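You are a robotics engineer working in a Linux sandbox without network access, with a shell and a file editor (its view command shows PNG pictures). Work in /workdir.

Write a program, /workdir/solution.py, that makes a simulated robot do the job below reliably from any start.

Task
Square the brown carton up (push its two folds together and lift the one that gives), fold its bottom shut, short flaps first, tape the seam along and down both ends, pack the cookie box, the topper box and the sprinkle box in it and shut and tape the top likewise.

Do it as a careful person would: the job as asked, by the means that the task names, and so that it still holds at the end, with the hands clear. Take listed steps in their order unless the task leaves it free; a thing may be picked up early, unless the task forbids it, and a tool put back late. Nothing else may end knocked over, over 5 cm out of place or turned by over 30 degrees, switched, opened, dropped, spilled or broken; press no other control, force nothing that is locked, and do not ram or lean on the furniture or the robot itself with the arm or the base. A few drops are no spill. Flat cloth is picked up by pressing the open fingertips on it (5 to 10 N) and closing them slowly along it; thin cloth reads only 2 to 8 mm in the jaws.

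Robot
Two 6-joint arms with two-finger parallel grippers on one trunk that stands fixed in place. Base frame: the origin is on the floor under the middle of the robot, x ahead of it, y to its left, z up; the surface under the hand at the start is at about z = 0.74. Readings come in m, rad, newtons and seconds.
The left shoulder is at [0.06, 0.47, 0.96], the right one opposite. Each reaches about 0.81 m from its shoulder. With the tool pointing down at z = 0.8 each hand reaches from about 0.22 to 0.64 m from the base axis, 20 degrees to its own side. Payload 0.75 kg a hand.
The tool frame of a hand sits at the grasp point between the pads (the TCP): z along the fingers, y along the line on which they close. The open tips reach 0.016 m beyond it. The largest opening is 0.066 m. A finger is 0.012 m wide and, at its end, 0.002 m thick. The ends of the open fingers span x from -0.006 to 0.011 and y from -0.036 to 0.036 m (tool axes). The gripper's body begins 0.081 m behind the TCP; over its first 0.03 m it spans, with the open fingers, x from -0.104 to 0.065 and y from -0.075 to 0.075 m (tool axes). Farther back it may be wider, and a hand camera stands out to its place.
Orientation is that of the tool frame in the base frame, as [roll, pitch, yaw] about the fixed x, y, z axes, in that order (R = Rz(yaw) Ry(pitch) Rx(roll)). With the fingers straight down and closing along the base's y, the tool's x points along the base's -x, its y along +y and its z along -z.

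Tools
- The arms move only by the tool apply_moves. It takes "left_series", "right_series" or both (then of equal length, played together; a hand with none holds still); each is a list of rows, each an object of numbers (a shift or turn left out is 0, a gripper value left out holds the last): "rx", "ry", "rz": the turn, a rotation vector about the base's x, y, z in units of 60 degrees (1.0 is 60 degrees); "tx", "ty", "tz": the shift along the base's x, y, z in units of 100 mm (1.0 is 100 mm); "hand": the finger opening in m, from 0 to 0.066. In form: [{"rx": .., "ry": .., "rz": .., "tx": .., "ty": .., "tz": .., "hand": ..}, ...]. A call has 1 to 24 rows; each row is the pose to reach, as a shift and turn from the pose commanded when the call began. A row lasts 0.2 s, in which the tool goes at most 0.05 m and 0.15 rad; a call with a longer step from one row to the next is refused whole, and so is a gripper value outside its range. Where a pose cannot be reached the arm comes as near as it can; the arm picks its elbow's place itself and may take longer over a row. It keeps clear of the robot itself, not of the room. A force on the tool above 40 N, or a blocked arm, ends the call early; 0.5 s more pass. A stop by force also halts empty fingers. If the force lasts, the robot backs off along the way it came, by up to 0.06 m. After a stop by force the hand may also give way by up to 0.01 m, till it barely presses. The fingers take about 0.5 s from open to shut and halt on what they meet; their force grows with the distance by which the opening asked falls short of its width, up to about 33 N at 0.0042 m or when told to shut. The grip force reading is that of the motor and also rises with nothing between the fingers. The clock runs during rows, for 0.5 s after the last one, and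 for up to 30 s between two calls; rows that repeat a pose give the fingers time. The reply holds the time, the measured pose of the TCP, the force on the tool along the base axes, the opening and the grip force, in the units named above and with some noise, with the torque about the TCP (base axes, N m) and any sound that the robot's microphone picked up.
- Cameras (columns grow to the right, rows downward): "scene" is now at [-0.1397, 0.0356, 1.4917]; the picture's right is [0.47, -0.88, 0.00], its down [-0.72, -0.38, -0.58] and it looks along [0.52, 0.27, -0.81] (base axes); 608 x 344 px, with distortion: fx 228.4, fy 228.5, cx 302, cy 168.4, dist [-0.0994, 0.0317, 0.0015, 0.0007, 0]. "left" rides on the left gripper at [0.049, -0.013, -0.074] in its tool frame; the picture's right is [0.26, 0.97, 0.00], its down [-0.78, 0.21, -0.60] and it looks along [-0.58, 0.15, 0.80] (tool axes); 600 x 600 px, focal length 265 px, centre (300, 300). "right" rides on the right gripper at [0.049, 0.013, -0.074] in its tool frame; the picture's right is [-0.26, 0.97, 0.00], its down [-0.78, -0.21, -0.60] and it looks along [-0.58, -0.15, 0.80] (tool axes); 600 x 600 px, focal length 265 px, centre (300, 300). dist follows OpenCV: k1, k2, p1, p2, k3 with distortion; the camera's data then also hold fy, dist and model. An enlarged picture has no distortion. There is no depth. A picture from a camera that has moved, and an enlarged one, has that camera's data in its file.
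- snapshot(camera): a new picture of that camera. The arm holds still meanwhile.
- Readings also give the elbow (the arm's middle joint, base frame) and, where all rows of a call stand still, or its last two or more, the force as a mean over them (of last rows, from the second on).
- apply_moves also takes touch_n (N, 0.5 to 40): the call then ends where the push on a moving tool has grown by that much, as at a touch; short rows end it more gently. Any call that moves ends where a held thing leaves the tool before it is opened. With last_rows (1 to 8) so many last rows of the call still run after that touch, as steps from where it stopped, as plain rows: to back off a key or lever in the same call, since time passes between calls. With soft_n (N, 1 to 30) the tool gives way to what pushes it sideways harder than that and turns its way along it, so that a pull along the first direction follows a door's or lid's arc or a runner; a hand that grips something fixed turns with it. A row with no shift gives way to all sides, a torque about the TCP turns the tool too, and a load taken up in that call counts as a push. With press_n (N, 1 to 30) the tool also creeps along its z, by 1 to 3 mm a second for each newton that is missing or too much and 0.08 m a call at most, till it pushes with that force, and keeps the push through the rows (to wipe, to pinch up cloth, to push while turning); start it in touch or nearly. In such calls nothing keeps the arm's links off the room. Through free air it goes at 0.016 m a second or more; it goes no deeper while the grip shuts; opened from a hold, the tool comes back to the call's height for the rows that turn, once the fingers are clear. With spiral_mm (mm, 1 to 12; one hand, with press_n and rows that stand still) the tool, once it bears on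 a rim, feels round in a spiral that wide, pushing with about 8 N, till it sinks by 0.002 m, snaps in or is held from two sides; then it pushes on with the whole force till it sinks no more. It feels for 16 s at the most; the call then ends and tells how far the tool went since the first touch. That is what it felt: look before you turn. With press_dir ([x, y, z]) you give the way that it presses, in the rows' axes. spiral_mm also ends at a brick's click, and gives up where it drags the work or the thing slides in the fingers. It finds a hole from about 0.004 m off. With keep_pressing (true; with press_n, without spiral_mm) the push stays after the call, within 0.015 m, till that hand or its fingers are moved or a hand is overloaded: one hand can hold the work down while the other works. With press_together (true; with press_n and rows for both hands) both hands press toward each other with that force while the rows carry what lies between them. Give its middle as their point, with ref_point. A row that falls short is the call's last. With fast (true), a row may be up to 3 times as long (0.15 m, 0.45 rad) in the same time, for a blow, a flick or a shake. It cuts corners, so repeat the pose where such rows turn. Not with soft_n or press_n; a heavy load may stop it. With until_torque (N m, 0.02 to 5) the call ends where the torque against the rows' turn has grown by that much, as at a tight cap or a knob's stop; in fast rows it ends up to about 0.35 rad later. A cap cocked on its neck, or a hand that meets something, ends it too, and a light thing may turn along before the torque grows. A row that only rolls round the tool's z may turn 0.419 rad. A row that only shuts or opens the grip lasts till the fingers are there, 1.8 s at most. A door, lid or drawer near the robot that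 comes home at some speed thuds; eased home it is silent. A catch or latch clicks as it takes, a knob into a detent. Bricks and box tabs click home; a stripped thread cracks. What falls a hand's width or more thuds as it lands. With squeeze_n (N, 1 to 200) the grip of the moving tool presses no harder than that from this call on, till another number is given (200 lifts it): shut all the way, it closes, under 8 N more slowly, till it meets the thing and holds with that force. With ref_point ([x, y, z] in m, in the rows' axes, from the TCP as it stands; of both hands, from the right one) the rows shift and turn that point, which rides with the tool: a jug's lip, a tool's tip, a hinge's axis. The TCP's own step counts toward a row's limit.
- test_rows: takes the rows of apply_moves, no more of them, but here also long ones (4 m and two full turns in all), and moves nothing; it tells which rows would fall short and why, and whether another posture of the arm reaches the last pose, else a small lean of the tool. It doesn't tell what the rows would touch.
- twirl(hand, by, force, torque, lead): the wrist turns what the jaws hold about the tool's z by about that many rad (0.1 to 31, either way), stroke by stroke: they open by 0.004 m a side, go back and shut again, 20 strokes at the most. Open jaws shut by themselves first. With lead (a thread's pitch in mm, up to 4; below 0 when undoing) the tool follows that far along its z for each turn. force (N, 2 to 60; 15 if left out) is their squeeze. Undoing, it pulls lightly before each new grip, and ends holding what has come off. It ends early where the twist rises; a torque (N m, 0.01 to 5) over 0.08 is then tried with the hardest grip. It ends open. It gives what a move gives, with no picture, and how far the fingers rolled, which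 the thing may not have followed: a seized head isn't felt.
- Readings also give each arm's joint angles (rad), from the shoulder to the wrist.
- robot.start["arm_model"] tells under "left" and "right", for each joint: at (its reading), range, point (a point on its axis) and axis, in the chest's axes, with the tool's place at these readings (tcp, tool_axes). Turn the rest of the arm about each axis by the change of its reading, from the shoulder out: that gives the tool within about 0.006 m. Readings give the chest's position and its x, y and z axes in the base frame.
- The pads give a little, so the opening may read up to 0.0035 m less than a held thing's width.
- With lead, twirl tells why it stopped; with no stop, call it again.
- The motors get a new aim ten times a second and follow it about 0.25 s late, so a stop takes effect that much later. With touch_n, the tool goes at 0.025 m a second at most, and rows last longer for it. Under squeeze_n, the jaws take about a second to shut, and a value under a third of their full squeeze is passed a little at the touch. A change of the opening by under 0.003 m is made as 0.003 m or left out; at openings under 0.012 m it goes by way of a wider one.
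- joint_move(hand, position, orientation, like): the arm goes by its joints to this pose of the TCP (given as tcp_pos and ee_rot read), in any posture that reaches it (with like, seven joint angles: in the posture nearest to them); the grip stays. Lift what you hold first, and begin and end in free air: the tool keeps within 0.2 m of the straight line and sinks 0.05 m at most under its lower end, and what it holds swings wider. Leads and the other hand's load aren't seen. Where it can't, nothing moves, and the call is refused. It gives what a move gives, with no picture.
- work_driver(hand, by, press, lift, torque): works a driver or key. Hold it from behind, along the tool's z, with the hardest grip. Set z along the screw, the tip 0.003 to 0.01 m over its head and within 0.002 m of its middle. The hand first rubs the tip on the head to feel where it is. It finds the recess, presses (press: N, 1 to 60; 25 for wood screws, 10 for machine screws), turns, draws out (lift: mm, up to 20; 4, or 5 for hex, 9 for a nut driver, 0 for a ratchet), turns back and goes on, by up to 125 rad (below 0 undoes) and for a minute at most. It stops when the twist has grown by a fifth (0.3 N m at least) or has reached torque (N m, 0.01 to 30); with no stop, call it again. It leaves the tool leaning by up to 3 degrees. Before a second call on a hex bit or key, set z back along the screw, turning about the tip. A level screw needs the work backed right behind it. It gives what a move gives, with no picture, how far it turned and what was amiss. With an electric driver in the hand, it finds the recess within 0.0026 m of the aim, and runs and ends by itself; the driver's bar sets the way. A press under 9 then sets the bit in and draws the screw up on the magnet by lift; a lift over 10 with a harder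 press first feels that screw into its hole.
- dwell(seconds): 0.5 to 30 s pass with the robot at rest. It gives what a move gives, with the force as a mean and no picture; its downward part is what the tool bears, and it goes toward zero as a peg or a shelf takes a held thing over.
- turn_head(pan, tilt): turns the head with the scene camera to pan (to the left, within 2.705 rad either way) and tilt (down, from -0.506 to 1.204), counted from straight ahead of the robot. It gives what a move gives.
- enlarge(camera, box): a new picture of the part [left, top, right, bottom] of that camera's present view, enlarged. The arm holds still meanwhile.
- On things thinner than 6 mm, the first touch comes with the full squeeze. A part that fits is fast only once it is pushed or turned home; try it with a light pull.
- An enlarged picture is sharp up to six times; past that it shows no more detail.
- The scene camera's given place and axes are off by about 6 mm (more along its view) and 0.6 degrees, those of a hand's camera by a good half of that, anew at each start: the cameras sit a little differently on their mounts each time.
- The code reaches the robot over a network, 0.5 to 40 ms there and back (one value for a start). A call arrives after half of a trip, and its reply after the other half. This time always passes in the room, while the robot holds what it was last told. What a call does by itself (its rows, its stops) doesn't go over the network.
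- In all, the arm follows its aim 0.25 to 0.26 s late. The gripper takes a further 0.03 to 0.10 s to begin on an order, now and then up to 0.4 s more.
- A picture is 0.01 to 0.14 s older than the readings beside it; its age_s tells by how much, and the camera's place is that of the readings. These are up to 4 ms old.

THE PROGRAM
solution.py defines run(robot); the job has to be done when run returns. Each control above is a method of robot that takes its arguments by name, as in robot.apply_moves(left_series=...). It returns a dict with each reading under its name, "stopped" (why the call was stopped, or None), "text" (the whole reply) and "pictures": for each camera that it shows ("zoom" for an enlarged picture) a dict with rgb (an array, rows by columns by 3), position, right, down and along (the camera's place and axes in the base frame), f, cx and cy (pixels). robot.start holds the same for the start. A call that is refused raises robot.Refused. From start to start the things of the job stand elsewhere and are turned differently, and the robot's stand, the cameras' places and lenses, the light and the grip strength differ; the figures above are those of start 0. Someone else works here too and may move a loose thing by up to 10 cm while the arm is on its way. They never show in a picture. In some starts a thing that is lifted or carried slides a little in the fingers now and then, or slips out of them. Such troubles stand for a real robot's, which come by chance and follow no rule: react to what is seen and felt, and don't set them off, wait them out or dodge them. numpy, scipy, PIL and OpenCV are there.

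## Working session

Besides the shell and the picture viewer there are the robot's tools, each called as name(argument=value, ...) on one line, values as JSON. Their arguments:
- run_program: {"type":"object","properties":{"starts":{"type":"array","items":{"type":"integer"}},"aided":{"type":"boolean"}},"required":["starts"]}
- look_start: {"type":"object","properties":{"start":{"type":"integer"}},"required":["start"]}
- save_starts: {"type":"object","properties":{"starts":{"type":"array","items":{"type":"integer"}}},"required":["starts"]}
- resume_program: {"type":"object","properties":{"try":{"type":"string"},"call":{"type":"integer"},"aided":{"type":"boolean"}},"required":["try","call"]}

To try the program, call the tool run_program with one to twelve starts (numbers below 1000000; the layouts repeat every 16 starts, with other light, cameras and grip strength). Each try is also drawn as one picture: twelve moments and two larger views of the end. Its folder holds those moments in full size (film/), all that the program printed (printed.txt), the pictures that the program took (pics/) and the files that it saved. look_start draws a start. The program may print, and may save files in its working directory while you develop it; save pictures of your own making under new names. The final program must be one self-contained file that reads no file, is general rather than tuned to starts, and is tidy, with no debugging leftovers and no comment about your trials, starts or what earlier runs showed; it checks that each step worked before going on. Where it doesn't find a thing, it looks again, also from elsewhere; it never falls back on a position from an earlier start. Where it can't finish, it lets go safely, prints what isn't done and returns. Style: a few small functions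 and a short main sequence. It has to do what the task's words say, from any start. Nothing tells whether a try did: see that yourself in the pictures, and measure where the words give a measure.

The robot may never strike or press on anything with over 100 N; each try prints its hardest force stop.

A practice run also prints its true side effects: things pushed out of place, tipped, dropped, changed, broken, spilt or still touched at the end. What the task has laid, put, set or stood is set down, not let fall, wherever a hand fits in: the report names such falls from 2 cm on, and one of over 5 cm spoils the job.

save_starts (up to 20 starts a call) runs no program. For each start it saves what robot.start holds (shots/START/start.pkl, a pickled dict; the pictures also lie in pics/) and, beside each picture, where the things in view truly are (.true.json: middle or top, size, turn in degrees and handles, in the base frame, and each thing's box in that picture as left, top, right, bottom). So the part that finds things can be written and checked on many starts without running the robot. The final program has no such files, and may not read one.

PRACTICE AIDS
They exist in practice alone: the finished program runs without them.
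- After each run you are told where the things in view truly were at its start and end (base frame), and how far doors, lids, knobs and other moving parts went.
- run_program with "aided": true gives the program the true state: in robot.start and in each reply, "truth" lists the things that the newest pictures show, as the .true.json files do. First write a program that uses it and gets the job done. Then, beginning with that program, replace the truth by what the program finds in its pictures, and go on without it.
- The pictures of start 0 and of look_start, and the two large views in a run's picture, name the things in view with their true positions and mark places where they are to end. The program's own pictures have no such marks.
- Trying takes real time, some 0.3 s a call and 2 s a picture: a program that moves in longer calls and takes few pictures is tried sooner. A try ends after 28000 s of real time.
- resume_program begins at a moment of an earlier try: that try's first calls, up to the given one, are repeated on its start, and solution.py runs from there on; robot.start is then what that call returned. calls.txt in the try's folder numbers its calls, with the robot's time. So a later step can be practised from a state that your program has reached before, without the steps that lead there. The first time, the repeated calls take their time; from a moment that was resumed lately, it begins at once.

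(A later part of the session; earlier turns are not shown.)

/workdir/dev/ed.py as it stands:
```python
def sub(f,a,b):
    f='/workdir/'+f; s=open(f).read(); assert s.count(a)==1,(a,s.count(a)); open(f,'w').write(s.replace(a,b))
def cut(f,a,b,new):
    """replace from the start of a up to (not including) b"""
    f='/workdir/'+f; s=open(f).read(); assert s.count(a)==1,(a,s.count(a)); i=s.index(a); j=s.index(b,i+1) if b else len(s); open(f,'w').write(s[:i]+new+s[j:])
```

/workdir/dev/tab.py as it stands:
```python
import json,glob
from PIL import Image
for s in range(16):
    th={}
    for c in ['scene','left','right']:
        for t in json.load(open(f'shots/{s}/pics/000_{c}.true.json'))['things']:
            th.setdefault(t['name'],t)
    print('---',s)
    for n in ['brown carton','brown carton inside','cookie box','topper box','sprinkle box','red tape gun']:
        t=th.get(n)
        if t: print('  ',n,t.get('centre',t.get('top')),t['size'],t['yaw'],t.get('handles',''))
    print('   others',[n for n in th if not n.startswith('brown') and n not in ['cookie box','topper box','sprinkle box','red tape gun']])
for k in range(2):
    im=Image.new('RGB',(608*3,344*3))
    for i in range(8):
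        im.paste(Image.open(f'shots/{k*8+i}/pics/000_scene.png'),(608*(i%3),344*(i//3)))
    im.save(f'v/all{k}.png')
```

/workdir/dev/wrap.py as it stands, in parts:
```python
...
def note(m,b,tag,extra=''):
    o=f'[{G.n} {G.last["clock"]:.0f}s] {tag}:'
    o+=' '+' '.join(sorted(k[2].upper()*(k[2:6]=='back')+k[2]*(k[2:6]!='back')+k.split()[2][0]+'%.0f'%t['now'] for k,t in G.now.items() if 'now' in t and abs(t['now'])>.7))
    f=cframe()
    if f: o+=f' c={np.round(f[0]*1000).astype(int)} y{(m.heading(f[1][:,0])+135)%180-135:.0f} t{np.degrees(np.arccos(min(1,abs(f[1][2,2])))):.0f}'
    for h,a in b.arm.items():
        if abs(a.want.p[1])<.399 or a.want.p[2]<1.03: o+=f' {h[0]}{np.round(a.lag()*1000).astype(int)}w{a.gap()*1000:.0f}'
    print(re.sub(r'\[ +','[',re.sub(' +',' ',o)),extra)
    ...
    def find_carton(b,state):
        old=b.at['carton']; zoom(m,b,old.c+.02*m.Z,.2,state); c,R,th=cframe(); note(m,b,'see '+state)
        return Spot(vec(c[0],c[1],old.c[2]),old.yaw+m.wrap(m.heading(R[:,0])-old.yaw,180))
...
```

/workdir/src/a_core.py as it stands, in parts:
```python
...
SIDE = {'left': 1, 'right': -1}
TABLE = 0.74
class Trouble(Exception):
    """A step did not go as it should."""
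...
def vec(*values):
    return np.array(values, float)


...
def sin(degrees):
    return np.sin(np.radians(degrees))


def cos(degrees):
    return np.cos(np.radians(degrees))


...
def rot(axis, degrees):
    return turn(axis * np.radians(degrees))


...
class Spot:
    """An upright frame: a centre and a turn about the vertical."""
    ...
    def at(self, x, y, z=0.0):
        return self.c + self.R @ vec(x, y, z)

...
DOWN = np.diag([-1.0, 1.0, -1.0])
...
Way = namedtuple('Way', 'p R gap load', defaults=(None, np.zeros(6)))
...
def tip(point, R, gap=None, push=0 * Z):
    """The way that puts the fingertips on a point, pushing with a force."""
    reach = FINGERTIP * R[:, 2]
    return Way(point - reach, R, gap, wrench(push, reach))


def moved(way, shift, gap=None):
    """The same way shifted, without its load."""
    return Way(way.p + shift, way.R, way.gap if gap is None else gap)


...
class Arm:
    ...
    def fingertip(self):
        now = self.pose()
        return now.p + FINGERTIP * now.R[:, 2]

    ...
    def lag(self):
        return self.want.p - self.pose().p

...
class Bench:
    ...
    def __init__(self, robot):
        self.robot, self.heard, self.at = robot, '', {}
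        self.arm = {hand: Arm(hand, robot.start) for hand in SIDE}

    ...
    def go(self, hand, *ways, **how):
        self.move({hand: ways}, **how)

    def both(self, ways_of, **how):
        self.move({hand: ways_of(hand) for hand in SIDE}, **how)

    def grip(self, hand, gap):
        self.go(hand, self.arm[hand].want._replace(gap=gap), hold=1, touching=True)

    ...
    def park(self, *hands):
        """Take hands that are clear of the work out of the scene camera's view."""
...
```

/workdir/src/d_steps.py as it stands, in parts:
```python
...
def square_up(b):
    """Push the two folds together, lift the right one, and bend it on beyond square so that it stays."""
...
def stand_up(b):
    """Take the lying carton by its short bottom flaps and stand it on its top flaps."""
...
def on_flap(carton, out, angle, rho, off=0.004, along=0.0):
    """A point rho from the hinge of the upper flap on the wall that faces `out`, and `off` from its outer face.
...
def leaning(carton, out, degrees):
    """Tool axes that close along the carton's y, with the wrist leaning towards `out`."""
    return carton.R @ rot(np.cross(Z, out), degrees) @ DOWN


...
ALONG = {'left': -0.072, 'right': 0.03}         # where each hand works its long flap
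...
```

```bash
cd /workdir; cat src/d_steps.py; cat dev/wrap.py dev/sol_main.py
```

```text
# ---------------------------------------------------------------- making room

def clearance(points, zones):
    """Least distance of table points from the rectangles (spot, half sizes); below 0 inside one."""
    return np.min([(np.abs((points - spot.c[:2]) @ spot.R[:2, :2]) - half).max(-1) for spot, half in zones], 0)


def obstacles(b, but):
    """Rectangles for what stands on the table and for what lies beyond its free part."""
    halves = {'gun': GUN_HALF, 'flat': FLAT_HALF, 'carton': vec(END, HALF_WIDTH),
              **{name: size[:2] / 2 for name, size in BOXES.items()}}
    zones = [(b.at[name], half) for name, half in halves.items() if name in b.at and name != but]
    return zones + [(Spot(vec(b.edge - 0.99, 0, 0), 0), 1), (Spot(vec(0, 1.58, 0), 0), 1),
                    (Spot(vec(b.back + 1, 0.115, 0), 0), vec(1, 0.23))]


def nearer_hand(point):
    return min(SIDE, key=lambda hand: radius(hand, point))


def free_place(b, name, keep_out, reach):
    """The nearest place for a box that is out of the zones and within reach, by a clear straight way."""
    box, solid = b.at[name], obstacles(b, name)
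    outline = np.array([box.at(x, y)[:2] - box.c[:2] for x in np.linspace(-0.5, 0.5, 5) * BOXES[name][0]
                        for y in vec(-0.5, 0.5) * BOXES[name][1]])
    if clearance(box.c[:2] + outline, keep_out).min() > 0 and radius(nearer_hand(box.c), box.c) < reach + 0.01:
        return box
    shifts = np.mgrid[-24:25, -24:25].reshape(2, -1).T * 0.01
    goals, ways = box.c[:2] + shifts, box.c[:2] + shifts * np.linspace(0.1, 1, 8)[:, None, None]
    squeeze = np.maximum(0, 0.012 - clearance(goals[:, None] + outline, keep_out + solid).min(-1))
    bump = np.maximum(0, -clearance(ways[:, :, None] + outline, solid).min((0, 2)))
    stretch = np.maximum(0, np.linalg.norm(goals - SHOULDER[nearer_hand(box.c)][:2], axis=1) - reach)
    cost = np.linalg.norm(shifts, axis=1) + 12 * (squeeze + bump + stretch)
    return Spot(vec(*goals[np.argmin(cost)], box.c[2]), box.yaw)


def reaching(hand, points, least=0):
    """Tool axes that lean towards the shoulder as far as it takes to reach the points."""
    far = max(points, key=lambda point: radius(hand, point))
    lean = np.degrees(np.arcsin(np.clip((radius(hand, far) - 0.545) / 0.216, sin(least), sin(48))))
    return outward(hand, far) @ rot(Y, -lean)


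def drag(b, tracks, press):
    """Press a fingertip of each hand named on the first point of its track and draw it through the others."""
    axes = {hand: reaching(hand, track, 20 * (len(tracks) - 1)) for hand, track in tracks.items()}

    def ways(part, up=0.0, force=0.0):
        return {hand: [tip(point + up * Z, axes[hand], 0, force * (0.4 * unit(track[-1] - track[0]) * (len(track[part]) > 1) - Z))
                       for point in track[part]] for hand, track in tracks.items()}

    first, last = slice(0, 1), slice(-1, None)
    b.move({hand: ways(first, 0.1)[hand] + ways(first, 0.02)[hand] for hand in tracks})
    b.move(ways(first, 0, press), speed=0.06, touching=True)
    b.move(ways(slice(None), 0, press), speed=0.08, touching=True)
    b.move({hand: ways(last)[hand] + ways(last, 0.1)[hand] for hand in tracks})
    b.park(*tracks)


def make_room(b, names, keep_out, reach):
    """Slide boxes out of the zones, and to within reach."""
    for _ in range(8):
        goals = {name: free_place(b, name, keep_out, reach) for name in names}
        names_left = [name for name in names if not goals[name].near(b.at[name], 0.015, 360)]
        if not names_left:
            return
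        name = names_left[0]
        start, way = b.at[name].c, goals[name].c - b.at[name].c
        top = start + Z * BOXES[name][2] / 2 - 0.005 * unit(way)
        drag(b, {nearer_hand(start): [top, top + way]}, 5)
        look_at_table(b)


def work_place(b, height):
    """Where the carton is taped: both hands reach it there, and it is clear of the gun."""
    return Spot(vec(max(0.37, b.edge + 0.095), max(0.01, b.gun_home.c[1] + 0.235), height), -20)


def squaring_place(b):
    """Where the flat carton is opened: its folds face the hands, with room for the right one beside the gun."""
    return Spot(vec(0.41, np.clip(b.gun_home.c[1] + 0.205, -0.12, 0) + FLAT_HALF[1], TABLE), 0)


def flat_contacts(start, goal):
    """A point on the flat carton for each hand: well apart, and as near to the shoulders as can be."""
    points = [(x, y, FLAT_TOP) for x in (-0.085, -0.025, 0.025, 0.085) for y in np.linspace(-0.14, 0.14, 7)]

    def cost(pair):
        ends = [[spot.at(*point) for point in pair] for spot in (start, goal)]
        crowding = sum(max(0, 0.17 - left[1] + right[1]) for left, right in ends)
        return 5 * crowding + sum(max(0.45, *[radius(hand, end[k]) for end in ends]) ** 4
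                                  for k, hand in enumerate(SIDE)) - 0.1 * np.hypot(*np.subtract(*pair)[:2])

    return dict(zip(SIDE, min(((left, right) for left in points for right in points), key=cost)))


def lay_out(b):
    """Slide the flat carton to where it is opened, and the boxes out of its way."""
    goal = squaring_place(b)
    keep_out = [(b.at['flat'].toward(goal, share), FLAT_HALF - 0.01) for share in (0.25, 0.5, 0.75)]
    keep_out += [(goal, FLAT_HALF), (Spot(goal.at(-0.02, 0), 0), vec(0.055, 0.35)), (work_place(b, 0), vec(0.14, 0.1)),
                 (work_place(b, 0), vec(0.07, 0.23))]
    make_room(b, BOXES, keep_out, 0.7)
    for _ in range(9):
        flat = b.at['flat']
        if flat.near(goal, 0.014, 3.5):
            return
        stage = flat.toward(goal, min(1, 35 / (abs(wrap(goal.yaw - flat.yaw)) + 1e-6)))
        drag(b, {hand: [flat.toward(stage, share).at(*point) for share in np.linspace(0, 1, 4)]
                 for hand, point in flat_contacts(flat, stage).items()}, 8)
        look_at_table(b)
    raise Trouble('the flat carton does not come to lie before the hands')


# ---------------------------------------------------------------- squaring the carton up

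def square_up(b):
    """Push the two folds together, lift the right one, and bend it on beyond square so that it stays."""
    flat = b.at['flat']

    def fold(hand, out, up, angle=0, inward=0.0, down=0.0):
        lean = np.interp(angle, (35, 95, 135), {'left': (36, 50, 50), 'right': (4, 38, 48)}[hand])
        return tip(flat.at(-0.02, SIDE[hand] * (FLAT_HALF[1] + out), up), leaning(flat, SIDE[hand] * Y, lean), 0,
                   flat.R @ vec(0, -SIDE[hand] * inward, -down))

    def felt(hand):
        point = (b.arm[hand].fingertip() - flat.c) @ flat.R
        return SIDE[hand] * point[1] - FLAT_HALF[1], point[2]

    b.both(lambda hand: [fold(hand, 0.02, 0.1), fold(hand, 0.02, 0.02)])
    b.both(lambda hand: [fold(hand, 0.02, -0.007)], speed=0.06, touching=True)
    b.both(lambda hand: [fold(hand, 0.02, felt(hand)[1] - 0.001)], touching=True)
    up, stop = {'left': felt('left')[1] - 0.001, 'right': felt('right')[1] + 0.004}, -felt('left')[0]
    b.go('right', fold('right', 0.02, up['right'] + 0.001), fold('right', stop, up['right']),
         fold('right', stop, up['right'], 0, 4), speed=0.06, touching=True)
    note(b, 'edge', 'up %.1f %.1f gap %.1f' % (up['left'] * 1000, up['right'] * 1000, 1000 * (felt('left')[0] + felt('right')[0])))
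    out = {hand: felt(hand)[0] - 0.001 for hand in SIDE}
    slide = max(0, flat.c[1] - FLAT_HALF[1] - out['right'] + 0.12)

    def opened(hand, angle, inward=0.0, down=0.0):
        shift = slide * np.clip((angle - 50) / 45, 0, 1)
        if hand == 'left':
            return fold(hand, out[hand] - shift, up[hand] + np.interp(angle, (35, 55), (0, 0.012)), angle, inward)
        rise = max(0, 0.15 * sin(angle) - 0.005)
        return fold(hand, out[hand] + shift - 0.15 * (1 - cos(angle)), up[hand] + rise, angle, inward, down)

    b.both(lambda hand: [opened(hand, *step) for step in ((0, 18), (0, 18), (7, 18))], speed=0.04, touching=True)
    note(b, 'opened 7')
    b.both(lambda hand: [opened(hand, *step) for step in ((14, 12), (25, 8))], speed=0.04, touching=True)
    note(b, 'opened 25')
    b.both(lambda hand: [opened(hand, *step) for step in ((35, 6), (45, 4), (55, 3), (65, 3))], speed=0.07, touching=True)
    note(b, 'opened 65')
    b.both(lambda hand: [opened(hand, angle, 3, 2) for angle in range(75, 116, 10)], speed=0.07, touching=True)
    note(b, 'opened 115')
    b.go('right', opened('right', 115, 2, 5), touching=True)
    b.go('left', moved(b.arm['left'].want, vec(0, 0.05, 0.04)), moved(b.arm['left'].want, vec(0, 0.09, 0.17)))
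    b.go('right', *[opened('right', angle, 1, 5) for angle in (125, 133, 138)], speed=0.08, hold=8, touching=True)
    note(b, 'overbent')
    b.go('right', *[opened('right', angle) for angle in range(125, 79, -10)], speed=0.1, touching=True)
    b.go('right', moved(b.arm['right'].want, vec(0, -0.06, 0.04)))
    b.park()
    del b.at['flat']


def stand_up(b):
    """Take the lying carton by its short bottom flaps and stand it on its top flaps."""
    tube = find_tube(b)
    goal = Spot(vec(max(0.35, b.edge + 0.07), 0.01, ON_FLAPS), 0)

    def holding(spot, pitch=0, gap=None):
        R = spot.R @ rot(Y, pitch)
        return lambda hand: Way(spot.c + R @ vec(-0.105, SIDE[hand] * HALF_LENGTH, 0.022), R @ rot(Y, -57) @ DOWN, gap)

    def lifted(share, up):
        spot = tube.toward(goal, share)
        return Spot(vec(*spot.c[:2], up), spot.yaw)

    at = holding(tube, gap=OPEN)
    b.both(lambda hand: [Way(at(hand).p + vec(-0.03, 0, 0.13), rot(Y, 20) @ at(hand).R, OPEN),
                         moved(at(hand), tube.R @ vec(-0.06, 0, 0.05)), moved(at(hand), tube.R @ vec(-0.045, 0, 0.02))])
    b.both(lambda hand: [at(hand)], speed=0.08)
    b.both(lambda hand: [holding(tube, gap=0)(hand)], hold=2, touching=True)
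    note(b, 'pinched')
    if not all(0.001 < arm.gap() < 0.008 for arm in b.arm.values()):
        raise Trouble('the short flaps are not between the fingers')
    swing = ((0.15, ON_SIDE + 0.06, 8), (0.7, ON_FLAPS + 0.05, 45), (1, ON_FLAPS + 0.03, 80), (1, ON_FLAPS + 0.012, 90))
    b.both(lambda hand: [holding(lifted(share, up), pitch)(hand) for share, up, pitch in swing], speed=0.15, touching=True)
    b.both(lambda hand: [holding(goal, 90)(hand)], speed=0.05, touching=True)
    b.both(lambda hand: [holding(goal, 90, 0.04)(hand)], hold=1, touching=True)
    b.both(lambda hand: [Way(b.arm[hand].want.p + vec(-0.01, 0, 0.05), rot(Y, -20) @ b.arm[hand].want.R)])
    b.park()
    b.at['carton'] = Spot(goal.c, -90)


# ---------------------------------------------------------------- flaps

def on_flap(carton, out, angle, rho, off=0.004, along=0.0):
    """A point rho from the hinge of the upper flap on the wall that faces `out`, and `off` from its outer face.

    The flap's angle is 0 when it stands up and 90 when it is shut; `along` runs beside the hinge, as y for a
    short flap and as x for a long one.
    """
    short = abs(out[0]) > 0.5
    hinge = out * HALF_LENGTH + SHORT_HINGE * Z + along * Y if short else out * HALF_WIDTH + LONG_HINGE * Z + along * X
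    return carton.at(*hinge + rho * (cos(angle) * Z - sin(angle) * out) + off * (cos(angle) * out + sin(angle) * Z))


def leaning(carton, out, degrees):
    """Tool axes that close along the carton's y, with the wrist leaning towards `out`."""
    return carton.R @ rot(np.cross(Z, out), degrees) @ DOWN


def tuck_bottom_flaps(b):
    """Bend both short flaps far into the carton, which stands crosswise, so that they spring back to level."""
    carton = find_carton(b, 'open')

    def finger(hand, angle, rho, lean, off=0.004):
        out = -SIDE[hand] * X
        return tip(on_flap(carton, out, angle, rho, off), leaning(carton, out, lean) @ rot(Z, -90), 0)

    b.both(lambda hand: [finger(hand, 0, 0.11, 22, 0.04), finger(hand, 0, 0.052, 22, 0.025)])
    bend = [(angle, 0.052, 22) for angle in range(0, 76, 15)] + [(90, 0.045, 15), (110, 0.04, 10), (130, 0.035, 5),
                                                                (150, 0.032, 0), (170, 0.03, -3)]
    b.both(lambda hand: [finger(hand, *step) for step in bend], speed=0.07, touching=True)
    b.call('dwell', seconds=8)
    note(b, 'tucked')
    b.both(lambda hand: [finger(hand, 120, 0.035, 5), finger(hand, 90, 0.045, 10, 0.02), finger(hand, 90, 0.03, 15, 0.11)],
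           touching=True)
    b.park()


def swing_round(b):
    """Turn the standing carton by its near long flap to where it is taped."""
    carton, goal = find_carton(b, 'tucked'), work_place(b, ON_FLAPS)

    def pinching(share, up, gap):
        spot = carton.toward(goal, share)
        return Way(on_flap(spot, -Y, 0, 0.058 + up, 0), spot.R @ DOWN, gap)

    b.go('right', pinching(0, 0.07, 0.045), pinching(0, 0, 0.045))
    b.grip('right', 0)
    if not 0.001 < b.arm['right'].gap() < 0.008:
        raise Trouble('the long flap is not between the fingers')
    b.go('right', *[pinching(share, 0.001, 0) for share in (0.25, 0.5, 0.75, 1)], speed=0.12, touching=True)
    b.grip('right', 0.04)
    b.lift(0.06, 'right')
    b.park('right')
    b.at['carton'] = goal


LONG_FOLD = ((0, 0.06), (15, 0.06), (30, 0.06), (45, 0.055), (60, 0.05), (75, 0.045), (90, 0.044))
ALONG = {'left': -0.072, 'right': 0.03}         # where each hand works its long flap


def on_long_flap(carton, hand, angle, rho, off=0.004, press=0.0, along=None):
    out = SIDE[hand] * Y
    point = on_flap(carton, out, angle, rho, off, ALONG[hand] if along is None else along)
    return tip(point, leaning(carton, out, 35), 0, -press * Z)


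def take_over(b, carton):
    """The left hand spreads its fingers from its flap over both, which frees the right hand."""
    point = on_flap(carton, Y, 90, 0.044, 0.003, ALONG['left'])
    ways = []
    for share in (0.25, 0.5, 0.75, 1):
        R, gap = carton.R @ rot(Y, -20 * share) @ rot(X, -35 * (1 - share)) @ DOWN, 0.062 * share
        ways.append(tip(point - R[:, 1] * gap / 2, R, gap, -5 * Z))
    b.go('left', *ways, speed=0.05, touching=True)
    b.go('left', tip(carton.at(ALONG['left'], 0, LID + 0.0015), ways[-1].R, 0.062, -13 * Z), touching=True)
    b.go('right', moved(b.arm['right'].want, carton.R @ vec(0, -0.04, 0.08)))
    b.park('right')
    note(b, 'held')


def shut_bottom(b):
    """Fold both long flaps over the short ones and hold them down."""
    carton = b.at['carton'] = find_carton(b, 'tucked')
    b.both(lambda hand: [on_long_flap(carton, hand, 0, 0.12, 0.035, along=-0.02),
                         on_long_flap(carton, hand, 0, 0.06, 0.022, along=-0.02)])
    b.both(lambda hand: [on_long_flap(carton, hand, *step, along=-0.02) for step in LONG_FOLD], speed=0.06, touching=True)
    note(b, 'long shut')
    b.both(lambda hand: [on_long_flap(carton, hand, 85, 0.044)], speed=0.06, touching=True)
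    b.both(lambda hand: [on_long_flap(carton, hand, 90, 0.044, press=4)], touching=True)
    note(b, 'long apart')
    take_over(b, carton)
"""dev wrapper: builds the program from src/, with truth stubs, checkpoints and logs"""
import os,re,glob,pickle,time,types,sys,json,traceback
import numpy as np
np.set_printoptions(precision=3,suppress=True,linewidth=170)
def build(parts):
    m=types.ModuleType('main'); sys.modules['main']=m
    src=''.join(open(f).read() for f in sorted(glob.glob('/workdir/src/*.py')) if os.path.basename(f)[0] in parts)
    open('main_used.py','w').write(src); exec(compile(src,'main_used.py','exec'),m.__dict__); return m
def startno(): return int(re.search(r'start(\d+)',os.getcwd()).group(1))
G=types.SimpleNamespace(n=0,truth={},t0=time.time(),last=None,k=0,cam=None)
def T(): return G.truth
def hook(m):
    orig=m.Bench.call
    def call(b,tool,**k):
        class R:
            def __getattr__(s,name):
                def f(**kk):
                    r=getattr(real,name)(**kk); G.n+=1; G.last=r if 'clock' in r else G.last
                    if 'truth' in r:
                        G.now={t['name'].replace('brown carton','c'):t for t in r['truth']}; G.truth.update(G.now)
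                    odd={a:v for a,v in r.items() if not a.startswith(('left_','right_','chest','head')) and a not in('truth','pictures','stopped','text','clock') and 'allow a turn' not in a and 'stop' not in a}
                    if odd.get('heard') in('rip',): odd.pop('heard')
                    if (odd or r['stopped']) and name not in('enlarge','snapshot'): print('  !!',G.n,str(r['stopped'])[:120],str(odd)[:260])
                    if name in('enlarge','snapshot'):
                        pic=list(r['pictures'].values())[0]
                        pickle.dump(dict(pic=pic,truth=G.now if 'truth' in r else {},tag=G.tag,read={a:v for a,v in G.last.items() if a.startswith(('left_','right_'))},args=kk),open(f'see/{G.n:03d}_{G.tag}.pkl','wb'))
                    return r
                return f
        real=b.robot; b.robot=R()
        try: return orig(b,tool,**k)
        finally: b.robot=real
    lead=m.Arm.lead
    def lead2(a,way,q=None):
        r=lead(a,way,q); q=a.q; w=np.linalg.norm(way.p-m.WRIST*way.R[:,2]-m.SHOULDER[a.hand]); ey=.47-.3059*np.sin(q[1]+.1974)*np.sin(q[0])
        bad='elbow %.3f'%ey if a.hand=='left' and ey>.53 else 'wrist %.3f'%w if w>.585 else 'limit %s'%q if min((q-m.JOINT_RANGE[:,0]).min(),(m.JOINT_RANGE[:,1]-q).min())<.02 else None
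        if bad and G.warn!=(G.n,a.hand): G.warn=G.n,a.hand; print('  ??',G.n+1,a.hand,bad,way.p)
        return r
    m.Arm.lead=lead2; G.warn=0
    m.Bench.call=call; G.tag='x'; G.now={}
    m.note=lambda b,tag,*a: note(m,b,tag,*a)
def cframe():
    """centre and axes (right->left wall, front->back, bottom->top)"""
    from scipy.spatial.transform import Rotation as Rot
    A=np.array; mm=[];t=[]; N=G.now; th=90
    for k in('left','right','back'):
        if f'c {k} wall' in N: th=N[f'c {k} wall']['now']; th=180-th if k=='back' else th
    d=A([-np.cos(np.radians(th)),np.sin(np.radians(th)),0])
    W={'front':-.0765*d,'back':.0765*d,'left':A([.1115,0,0]),'right':A([-.1115,0,0])}
    for k,p in W.items():
        for e,s in(('bottom',-1),('top',1)):
            f=N.get(f'c {k} {e} flap')
            if f: mm.append(p+A([0,0,s*(.048 if k in('front','back') else .0445)])); t.append(f['pivot'])
        f=N.get(f'c {k} wall')
        if f: mm.append(p); t.append(f['centre'])
    if len(t)<3: return None
    mm=A(mm);t=A(t); r,e=Rot.align_vectors(t-t.mean(0),mm-mm.mean(0))
    return t.mean(0)-r.apply(mm.mean(0)),r.as_matrix(),th
def true_gun(m,b):
    from scipy.spatial.transform import Rotation as Rot
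    t=G.truth['red tape gun']; R=b.arm['right'].pose().R; c=np.array(t['centre']); v=c-t['handles'][0]
    return c,Rot.align_vectors([m.unit(v),-R[:,1]],[m.unit(m.vec(.0934,.017,0)),m.Y],weights=[1,1])[0].as_matrix()
def note(m,b,tag,extra=''):
    o=f'[{G.n} {G.last["clock"]:.0f}s] {tag}:'
    o+=' '+' '.join(sorted(k[2].upper()*(k[2:6]=='back')+k[2]*(k[2:6]!='back')+k.split()[2][0]+'%.0f'%t['now'] for k,t in G.now.items() if 'now' in t and abs(t['now'])>.7))
    f=cframe()
    if f: o+=f' c={np.round(f[0]*1000).astype(int)} y{(m.heading(f[1][:,0])+135)%180-135:.0f} t{np.degrees(np.arccos(min(1,abs(f[1][2,2])))):.0f}'
    for h,a in b.arm.items():
        if abs(a.want.p[1])<.399 or a.want.p[2]<1.03: o+=f' {h[0]}{np.round(a.lag()*1000).astype(int)}w{a.gap()*1000:.0f}'
    print(re.sub(r'\[ +','[',re.sub(' +',' ',o)),extra)
def zoom(m,b,P,half,tag):
    G.tag=tag
    if G.cam is None: G.cam=b.call('snapshot',camera='scene')['pictures']['scene']
    c=G.cam; d=P-c['position']; z=d@c['along']; x,y=d@c['right']/z,d@c['down']/z; r2=x*x+y*y; g=1+c['dist'][0]*r2+c['dist'][1]*r2*r2
    u,v=c['cx']+c['f']*x*g,c['cy']+c['f']*y*g; h=half*c['f']/z; H,W=c['rgb'].shape[:2]; w=h*W/H
    return b.call('enlarge',camera='scene',box=[int(max(0,u-w)),int(max(0,v-h)),int(min(W,u+w)),int(min(H,v+h))])
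def wrist(m,b,h,tag): G.tag=tag; return b.call('snapshot',camera=h)
EDGE={0:.22,6:.29,**{k:.21 for k in(1,3,4,5,13,14)}}; BACK={6:.76,1:.645,3:.645,14:.645}
def stubs(m):
    vec,Spot=m.vec,m.Spot
    def look_at_table(b):
        zoom(m,b,vec(.48,.04,.75),.3,'table'); t=G.truth; L=startno()%16
        b.edge,b.back=EDGE.get(L,.245),BACK.get(L,.69)
        for n in m.BOXES:
            if n not in b.packed: b.at[n]=Spot(t[n]['centre'],t[n]['yaw'])
        g=t['red tape gun']; b.at['gun']=Spot(g['centre'],g['yaw'])
        if 'carton' not in b.at:
            i=t['c inside']; a=i['yaw']; c=vec(*i['top'])+m.rot(m.Z,a)@vec(.0415,0,0); c=c+m.rot(m.Z,a+90)@vec(0,-.075,0)*1
            # 'inside' top lies 0.0415 towards the bottom flaps from the front wall's centre
            c=vec(*i['top'])+m.rot(m.Z,a+90)@vec(.0415,-.075,0); b.at['flat']=Spot(vec(c[0],c[1],.74),a+90)
        L=[f'{n[:3]}{np.round(s.c[:2]*1000).astype(int)}{s.yaw:.0f}' for n,s in b.at.items()]; print('   table',' '.join(x for x in L if x not in getattr(G,'L',[]))); G.L=L
    def find_tube(b):
        zoom(m,b,vec(.41,.12,.82),.2,'tube'); c,R,th=cframe(); note(m,b,'tube')
        return Spot(c,m.wrap(m.heading(R[:,0])-90,180))
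    def find_carton(b,state):
        old=b.at['carton']; zoom(m,b,old.c+.02*m.Z,.2,state); c,R,th=cframe(); note(m,b,'see '+state)
        return Spot(vec(c[0],c[1],old.c[2]),old.yaw+m.wrap(m.heading(R[:,0])-old.yaw,180))
    for k,v in list(locals().items()):
        if callable(v) and k not in('vec','Spot'): setattr(m,k,v)
def play(robot,m,steps,stop=None):
    os.makedirs('st',exist_ok=True); os.makedirs('see',exist_ok=True)
    b=m.Bench(robot); b.packed=[]; G.last=robot.start; first=0
    G.now={t['name'].replace('brown carton','c'):t for t in robot.start.get('truth',[])}; G.truth.update(G.now)
    key=lambda r:(round(r['clock'],1),tuple(np.round(r['left_tcp_pos'],2)),tuple(np.round(r['right_tcp_pos'],2)))
    if robot.start['clock']>0:
        best=None
        for f in sorted(glob.glob(f'/workdir/runs/*_start{startno()}/st/*.ck')):
            if os.getcwd() in f: continue
            d=pickle.load(open(f,'rb'))
            e=abs(d['key'][0]-robot.start['clock'])+20*np.abs(np.subtract(d['key'][1:],key(robot.start)[1:])).sum()
            if best is None or e<=best[0]: best=e,f,d
        e,f,d=best; print('resumed',f[14:],'%.2f'%e)
        b.__dict__.update(d['b']); G.n=d['n']; G.truth={**d['truth'],**G.now}; G.cam=d['cam']
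        for a in b.arm.values(): a.reading=robot.start
        first=[s[0] for s in steps].index(d['next']) if d['next'] in [s[0] for s in steps] else 0
    def save(name):
        st={k:v for k,v in b.__dict__.items() if k!='robot'}
        for a in b.arm.values(): a.reading={k:v for k,v in a.reading.items() if k not in('pictures','truth','text')}
        pickle.dump(dict(b=st,n=G.n,truth=G.truth,cam=G.cam,next=name,key=key(G.last)),open(f'st/{G.n:03d}_{name}.ck','wb'))
    for name,f in steps[first:]:
        save(name)
        if name==stop: print('stop before',name,'call',G.n); break
        print(f'== {name} call {G.n} t={G.last["clock"]:.0f} rt={time.time()-G.t0:.0f}')
        try: f(b)
        except Exception as e:
            print('FAILED',name,repr(e)[:200],[f'{x.name}:{x.lineno}' for x in traceback.extract_tb(e.__traceback__)][1:5]); note(m,b,'fail')
            try: zoom(m,b,m.vec(.4,.03,.82),.22,'fail')
            except Exception: pass
            break
    return b
import sys; sys.path.insert(0,'/workdir/dev')
import wrap
def run(robot):
    m=wrap.build('abd'); wrap.hook(m); wrap.stubs(m)
    def survey(b):
        b.call('turn_head',pan=.1,tilt=.95); b.park(); m.look_at_table(b); b.gun_home=b.at['gun']
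    steps=[('survey',survey),('lay_out',m.lay_out),('square',m.square_up),('stand',m.stand_up),('tuck',m.tuck_bottom_flaps),('swing',m.swing_round),('shut_bottom',m.shut_bottom),('tape_bottom',None)]
    wrap.play(robot,m,steps,'tape_bottom')
```

```bash
cd /workdir; cat solution.py | head -80; cat dev/ed.py dev/m; cat runs/042_start11/calls.txt | cut -c1-120 | tail -30; cat runs/042_start11/printed.txt | tail -30
```

```text
import sys; sys.path.insert(0,'/workdir/dev')
import wrap, numpy as np
def run(robot):
    m=wrap.build('abd'); wrap.hook(m); wrap.stubs(m); vec,X,Y,Z,SIDE=m.vec,m.X,m.Y,m.Z,m.SIDE
    def flat():
        i=wrap.G.truth['c inside']; a=i['yaw']; c=vec(*i['top'])+m.rot(Z,a+90)@vec(.0415,-.075,0); return m.Spot(vec(c[0],c[1],.74),a+90)
    def ang():
        N=wrap.G.now; return N['c left wall']['now'] if 'c left wall' in N else 180-N['c back wall']['now']
    def exp(b):
        b.call('turn_head',pan=.1,tilt=.95); b.park(); S={'f':flat()}; T={}
        def fold(h,out,up,F=0): f=S['f']; return m.tip(f.at(-.0,SIDE[h]*(.185+out),up),m.leaning(f,SIDE[h]*Y,T[h]),0,f.R@vec(0,-SIDE[h]*F,0))
        def felt(h): p=(b.arm[h].fingertip()-S['f'].c)@S['f'].R; return SIDE[h]*p[1]-.185,p[2]
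        k=wrap.startno()//16
        plan=[[(45,40,(-1,1,3),(3,5,7,9)),(45,25,(0,2),(3,5,7,9))],[(45,-8,(0,2),(2,5,8)),(45,10,(0,2),(3,6,9)),(25,40,(0,2),(5,7,9)),(53,40,(0,2),(5,7))]][k]
        for tl,tr,UL,UR in plan:
            T.update(left=tl,right=tr); S['f']=flat()
            b.both(lambda h:[fold(h,.02,.06),fold(h,.02,.02)])
            b.both(lambda h:[fold(h,.02,-.007)],speed=.06,touching=True)
            b.both(lambda h:[fold(h,.02,felt(h)[1]-.001)],touching=True); z0={h:felt(h)[1] for h in SIDE}
            for ul in UL:
                o=f'tl{tl} tr{tr} z0 {z0["left"]*1e3:.1f} {z0["right"]*1e3:.1f}:'
                for ur in UR:
                    S['f']=flat(); up={'left':z0['left']+ul/1e3,'right':z0['right']+ur/1e3}
                    b.both(lambda h:[fold(h,.014,up[h]+.003),fold(h,.01,up[h])],speed=.06,touching=True)
                    cor={h:up[h]-felt(h)[1] for h in SIDE}; cor['left']*=ul>0
                    b.both(lambda h:[fold(h,0,up[h]+.7*cor[h]),fold(h,0,up[h]+.7*cor[h],8),fold(h,0,up[h]+.7*cor[h],18)],speed=.06,touching=True)
                    zz=[(felt(h)[1]-z0[h])*1e3 for h in SIDE]; a0=ang(); g0=(felt('left')[0]+felt('right')[0])*1e3
                    b.both(lambda h:[fold(h,0,up[h]+.7*cor[h]+.014*(h=='right'),18)],speed=.04,hold=1,touching=True)
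                    g=(felt('left')[0]+felt('right')[0])*1e3
                    o+=f' ({zz[0]:.1f},{zz[1]:.1f}) '+('slip' if g<-14 else f'{a0:.0f}>{ang():.1f}')+f' g{g0:.0f};'
                    if g<-14: b.both(lambda h:[fold(h,felt(h)[0],.04),fold(h,.03,.04)])
                    else: b.both(lambda h:[fold(h,0,up[h]+.001,10),fold(h,0,up[h]+.002),fold(h,.014,up[h]+.003)],speed=.06,touching=True)
                print(o)
    wrap.play(robot,m,[('exp',exp)])
def sub(f,a,b):
    f='/workdir/'+f; s=open(f).read(); assert s.count(a)==1,(a,s.count(a)); open(f,'w').write(s.replace(a,b))
def cut(f,a,b,new):
    """replace from the start of a up to (not including) b"""
    f='/workdir/'+f; s=open(f).read(); assert s.count(a)==1,(a,s.count(a)); i=s.index(a); j=s.index(b,i+1) if b else len(s); open(f,'w').write(s[:i]+new+s[j:])
#!/bin/bash
# m cols scale [pattern] [run]: montage of the latest run's pictures -> v/a.png
cd /workdir; rm -f v/a.png; d=${4:-$(ls -d runs/* | tail -1)}
python dev/mont.py v/a.png $1 $2 $(ls $d/pics/*.png | grep -v '/000_' | grep -E "${3:-zoom|left|right}" | tail -${N:-12})
20 34.4 s apply_moves
21 35.7 s apply_moves
22 36.8 s apply_moves
23 40.6 s apply_moves
24 41.6 s apply_moves
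25 42.7 s apply_moves
26 43.9 s apply_moves
27 46.0 s apply_moves
28 46.0 s enlarge
29 48.3 s apply_moves
30 51.5 s apply_moves
31 60.0 s dwell
32 61.7 s apply_moves
33 63.8 s apply_moves
34 63.9 s enlarge
35 67.4 s apply_moves
36 68.3 s apply_moves
37 71.2 s apply_moves
38 72.4 s apply_moves
39 73.3 s apply_moves
40 75.6 s apply_moves
41 75.6 s enlarge
42 78.2 s apply_moves
43 81.3 s apply_moves
44 82.8 s apply_moves
45 83.5 s apply_moves
46 85.8 s apply_moves
47 86.7 s apply_moves
48 87.8 s apply_moves
49 90.2 s apply_moves
== survey call 0 t=0 rt=0
   table coo[619 215]-132 top[625 426]88 spr[ 505 -179]169 gun[ 452 -321]10 fla[422  65]0
== lay_out call 4 t=4 rt=5
== square call 4 t=4 rt=5
[8 11s] edge: Bw178 lw2 c=[425 86 748] y-91 t90 l[-2 -2 -1]w0 r[0 -4 -4]w0 up 1.3 4.4 gap -3.6
[9 13s] opened 7: Bw178 lw2 c=[425 89 752] y-91 t90 l[-1 -3 -1]w0 r[0 -1 1]w0 
[10 15s] opened 25: Bw178 lw2 c=[429 93 776] y-90 t89 l[-2 -4 -1]w0 r[-6 6 -2]w0 
[11 17s] opened 65: Bw114 lw66 c=[427 121 816] y-90 t90 l[0 -4 1]w0 r[-5 3 -3]w0 
[12 20s] opened 115: Bw45 lw135 c=[432 144 825] y-91 t90 l[-7 -8 -1]w0 r[-16 12 3]w0 
[15 25s] overbent: Bw45 lw135 c=[434 198 796] y-91 t90 l[-2 0 0]w0 r[-7 -3 -14]w0 
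== stand call 18 t=31 rt=44
[19 31s] tube: Bw93 lw87 c=[425 126 819] y-90 t90 
[22 37s] pinched: Bw92 lb-2 lw88 rb2 rw88 c=[427 121 819] y-89 t90 l[-3 2 0]w2 r[0 -2 -2]w2 
  ?? 23 right wrist 0.590 [ 0.372 -0.102  0.981]
  ?? 24 right wrist 0.588 [ 0.372 -0.102  0.975]
  ?? 25 right wrist 0.586 [ 0.372 -0.102  0.969]
== tuck call 27 t=46 rt=69
[28 46s] see open: lb-1 lw87 rb-1 rw87 c=[345 -1 864] y-87 t0 
[31 60s] tucked: Bw94 ft3 lb154 lw86 rb148 rw86 c=[340 -6 864] y-88 t0 l[6 11 -4]w0 r[7 -10 -5]w0 
== swing call 33 t=64 rt=95
[34 64s] see tucked: lb98 lw87 rb99 rw87 c=[342 -5 864] y-88 t0 
== shut_bottom call 40 t=76 rt=111
[41 76s] see tucked: Bw93 fb2 lb96 lw87 c=[364 6 864] y-22 t0 
[43 81s] long shut: Bb6 Bt-2 Bw93 fb90 ft4 lb94 lw87 rb91 rw87 c=[352 -24 864] y-22 t0 l[-15 -10 -1]w0 r[-3 2 -3]w0 
[45 84s] long apart: Bb5 Bt-1 Bw88 fb83 ft2 lb93 lw92 rb90 rw92 c=[375 -46 864] y-16 t0 l[-1 -2 4]w0 r[0 -5 -3]w0 
[49 90s] held: Bb5 Bt-1 Bw93 fb45 ft2 lb93 lw87 rb89 rw87 c=[360 -93 864] y3 t0 l[1 -2 12]w62 
stop before tape_bottom call 49
```

```bash
cd /workdir; cp dev/sol_main.py solution.py
cd dev; python - <<'E'
from ed import *
cut('src/d_steps.py','def square_up(b):','def stand_up(b):','''def square_up(b):
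    """Push the two folds together, lift the right one, and bend it on beyond square so that it stays."""
    flat, out, up = b.at['flat'], {hand: 0.02 for hand in SIDE}, {hand: 0.0 for hand in SIDE}

    def fold(hand, angle=0, inward=0.0, down=0.0, above=0.0):
        """The hand's way with the carton opened by an angle. From 65 degrees on the right one cups its corner."""
        if hand == 'left':
            lean, gap, shift = np.interp(angle, (35, 65), (45, 52)), 0, vec(0, 0, np.interp(angle, (35, 65), (0, 0.012)))
        else:
            lean, gap = np.interp(angle, (30, 65, 115, 135), (10, 45, 45, 52)), np.interp(angle, (65, 85), (0, 0.036))
            shift = vec(0, 0.15 * (1 - cos(angle)), max(0, 0.15 * sin(angle) - 0.004))
            shift += gap * vec(0, sin(lean) * np.tan(np.radians(90.1 - angle)) + cos(lean) / 2, -sin(lean) / 2)
        point = vec(-0.02, SIDE[hand] * (FLAT_HALF[1] + out[hand]), up[hand] + above) + shift
        return tip(flat.at(*point), leaning(flat, SIDE[hand] * Y, lean), gap, flat.R @ vec(0, -SIDE[hand] * inward, -down))

    def settle(values, axis, share=1.0):
        for hand in SIDE:
            values[hand] -= share * b.arm[hand].lag() @ (flat.R @ axis(hand))

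    def play(steps, speed):
        b.both(lambda hand: [fold(hand, *step) for step in steps], speed=speed, touching=True)

    b.both(lambda hand: [fold(hand, above=0.1), fold(hand, above=0.02)])
    play([(0, 0, 0, -0.007)], 0.06)
    b.both(lambda hand: [moved(b.arm[hand].want, -(b.arm[hand].lag()[2] + 0.001) * Z)], touching=True)
    for hand, height in (('left', 0.0023 + 0.0012 * (0, 1, 3, -1)[b.tries % 4]), ('right', 0.007)):
        up[hand], out[hand] = b.arm[hand].fingertip()[2] - TABLE + height, 0.012
    play([(0, 0, 0, 0.003), (0,)], 0.06)
    settle(up, lambda hand: Z, -0.7)
    out.update(left=0.0, right=0.0)
    play([(0,), (0, 8), (0, 18)], 0.06)
    settle(out, lambda hand: SIDE[hand] * Y)
    note(b, 'edge', 'up %.1f %.1f out %.1f %.1f' % (up['left'] * 1000, up['right'] * 1000, out['left'] * 1000, out['right'] * 1000))
    play([(0, 18), (7, 18), (14, 12), (25, 8), (35, 8)], 0.045)
    spread = (b.arm['right'].lag() - b.arm['left'].lag()) @ flat.R[:, 1]
    note(b, 'opened 35', 'spread %.1f' % (spread * 1000))
    if not -0.014 < spread < 0.013:
        play([(20, 10), (7, 10), (0, 6)] if spread > 0 else [], 0.06)
        b.both(lambda hand: [moved(b.arm[hand].want, vec(0, 0.02 * SIDE[hand], up)) for up in (0.005, 0.16)])
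        raise Trouble('the carton did not open')
    play([(45, 5), (55, 4), (65, 4)], 0.07)
    note(b, 'opened 65')
    play([(72, 3), (79, 3), (86, 3, 2), (95, 3, 3)], 0.06)
    b.go('right', fold('right', 95, 2, 9), touching=True)
    note(b, 'opened 95')
    up['right'] -= b.arm['right'].lag()[2]
    b.go('left', moved(b.arm['left'].want, vec(0, 0.05, 0.02)), moved(b.arm['left'].want, vec(0, 0.11, 0.17)))
    note(b, 'alone')
    b.go('right', *[fold('right', angle, 1.5, down) for angle, down in ((95, 9), (105, 7), (115, 5), (125, 4), (135, 4))],
         speed=0.08, hold=20, touching=True)
    note(b, 'overbent')
    b.go('right', *[fold('right', angle) for angle in range(125, 74, -10)], speed=0.1, touching=True)
    b.go('right', moved(b.arm['right'].want, vec(0, -0.06, 0.05)))
    b.park()
    del b.at['flat']


''')
sub('src/d_steps.py','''    """Where the flat carton is opened: its folds face the hands, with room for the right one beside the gun."""
    return Spot(vec(0.41, np.clip(b.gun_home.c[1] + 0.205, -0.12, 0) + FLAT_HALF[1], TABLE), 0)''','''    """Where the flat carton is opened: its folds face the hands, with room for the right one beside the gun."""
    return Spot(vec(0.41, max(-0.125, b.gun_home.c[1] + 0.125) + FLAT_HALF[1], TABLE), 0)''')
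sub('src/d_steps.py',"(Spot(goal.at(-0.02, 0), 0), vec(0.055, 0.35))","(Spot(goal.at(-0.02, 0.04), 0), vec(0.055, 0.31))")
sub('src/a_core.py',"self.robot, self.heard, self.at = robot, '', {}","self.robot, self.heard, self.at, self.tries = robot, '', {}, 0")
cut('src/d_steps.py','LONG_FOLD = ',None,'''ALONG = {'left': -0.072, 'right': 0.03}         # where each hand works its long flap
LONG_RHO = 0.048


def fold_long_flap(b, carton, hand, start=0):
    """Fold the hand's long flap shut from the angle at which it stands, and keep it down."""
    def finger(angle, rho=LONG_RHO, off=0.004, press=0.0):
        out = SIDE[hand] * Y
        return tip(on_flap(carton, out, angle, rho, off, ALONG[hand]), leaning(carton, out, 35), 0, -press * Z)

    b.go(hand, finger(start, 0.115, 0.035), finger(start, off=0.022))
    b.go(hand, *[finger(angle, press=2 * sin(angle)) for angle in np.linspace(start, 90, 8)], finger(90, press=8),
         speed=0.07, touching=True)
    note(b, hand + ' shut')
    if b.arm[hand].lag()[2] < -0.014:
        raise Trouble('a long flap does not go down')


def take_over(b, carton):
    """The left hand spreads its fingers from its flap over both, which frees the right hand."""
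    point = on_flap(carton, Y, 90, LONG_RHO, 0.003, ALONG['left'])
    ways = []
    for share in (0.25, 0.5, 0.75, 1):
        R, gap = carton.R @ rot(Y, -20 * share) @ rot(X, -35 * (1 - share)) @ DOWN, 0.06 * share
        ways.append(tip(point - R[:, 1] * gap / 2, R, gap, -5 * Z))
    b.go('left', *ways, speed=0.05, touching=True)
    b.go('left', tip(carton.at(ALONG['left'], 0, LID + 0.0015), ways[-1].R, 0.06, -13 * Z), touching=True)
    b.go('right', moved(b.arm['right'].want, carton.R @ vec(0, -0.04, 0.08)))
    b.park('right')
    note(b, 'held')


def shut_bottom(b):
    """Fold both long flaps over the short ones and hold them down. The empty carton is held meanwhile."""
    carton = b.at['carton'] = find_carton(b, 'tucked')
    pinch = Way(on_flap(carton, Y, 0, 0.058, 0), carton.R @ DOWN, 0.045)
    b.go('left', moved(pinch, 0.07 * Z), pinch)
    b.grip('left', 0)
    fold_long_flap(b, carton, 'right')
    b.grip('left', 0.04)
    b.go('left', moved(pinch, 0.055 * Z, 0.04))
    fold_long_flap(b, carton, 'left')
    take_over(b, carton)
''')
E
cd ..; grep -n "gun" dev/tab.py | head; python - <<'E'
import json
for s in range(16):
    t=json.load(open(f'/workdir/shots/{s}/pics/000_scene.true.json'))
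    t=t if isinstance(t,list) else t.get('things',t)
    o=''
    for x in t:
        n=x['name']
        if 'carton' in n and 'inside' not in n: continue
        if any(k in n for k in('gun','box','inside')): c=x.get('centre',x.get('top')); o+=f" {n.split()[-2][:4]}({c[0]:.2f},{c[1]:.2f},{x.get('yaw',0):.0f})"
    print(s,o)
E
```

```text
9:    for n in ['brown carton','brown carton inside','cookie box','topper box','sprinkle box','red tape gun']:
12:    print('   others',[n for n in th if not n.startswith('brown') and n not in ['cookie box','topper box','sprinkle box','red tape gun']])
0  cook(0.59,0.17,154) cart(0.31,0.12,-71) topp(0.59,0.39,-179) spri(0.59,-0.13,13) tape(0.47,-0.30,20)
1  cook(0.34,0.42,58) cart(0.37,0.23,-117) topp(0.61,0.37,-74) spri(0.49,-0.10,51) tape(0.47,-0.26,9)
2  cook(0.42,0.38,-104) cart(0.41,0.15,-96) topp(0.71,0.41,91) spri(0.69,-0.28,101) tape(0.45,-0.28,10)
3  cook(0.31,0.33,-99) cart(0.34,0.05,-95) topp(0.51,0.23,64) spri(0.57,-0.11,128) tape(0.42,-0.28,-1)
4  cook(0.34,0.44,-24) cart(0.33,0.10,-62) topp(0.60,0.21,-17) spri(0.58,-0.16,57) tape(0.43,-0.33,14)
5  cook(0.30,0.40,-134) cart(0.38,0.13,-83) topp(0.54,0.36,-118) spri(0.62,-0.10,102) tape(0.46,-0.32,2)
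6  cook(0.72,0.32,-143) cart(0.42,0.07,-98) topp(0.69,0.15,50) spri(0.63,-0.19,139) tape(0.53,-0.34,8)
7  cook(0.39,0.32,-148) cart(0.38,0.04,-107) topp(0.51,0.26,104) spri(0.63,-0.06,-57)
8  cook(0.44,0.34,0) cart(0.38,0.14,-90) topp(0.61,0.23,-118) spri(0.62,-0.11,-77) tape(0.45,-0.32,10)
9  cook(0.36,0.36,-105) cart(0.36,0.15,-79) topp(0.62,0.26,78) spri(0.54,-0.16,6) tape(0.46,-0.32,4)
10  cook(0.55,0.38,-126) cart(0.39,0.12,1) topp(0.39,0.39,-60) spri(0.55,-0.14,77) tape(0.45,-0.32,0)
11  cook(0.62,0.21,-132) cart(0.38,0.14,-90) topp(0.62,0.43,88) spri(0.51,-0.18,169) tape(0.45,-0.32,10)
12  cook(0.38,0.41,-59) cart(0.44,0.16,-118) topp(0.62,0.36,-39) spri(0.55,-0.12,45) tape(0.44,-0.31,18)
13  cook(0.45,0.41,170) cart(0.28,0.24,-80) topp(0.60,0.28,12) spri(0.57,-0.07,-8) tape(0.41,-0.21,0)
14  cook(0.32,0.35,106) cart(0.36,0.09,-49) topp(0.67,0.39,-119) spri(0.68,-0.23,101) tape(0.40,-0.31,25)
15  cook(0.40,0.35,34) cart(0.40,0.10,-83) topp(0.60,0.41,54) spri(0.66,-0.22,99)
```

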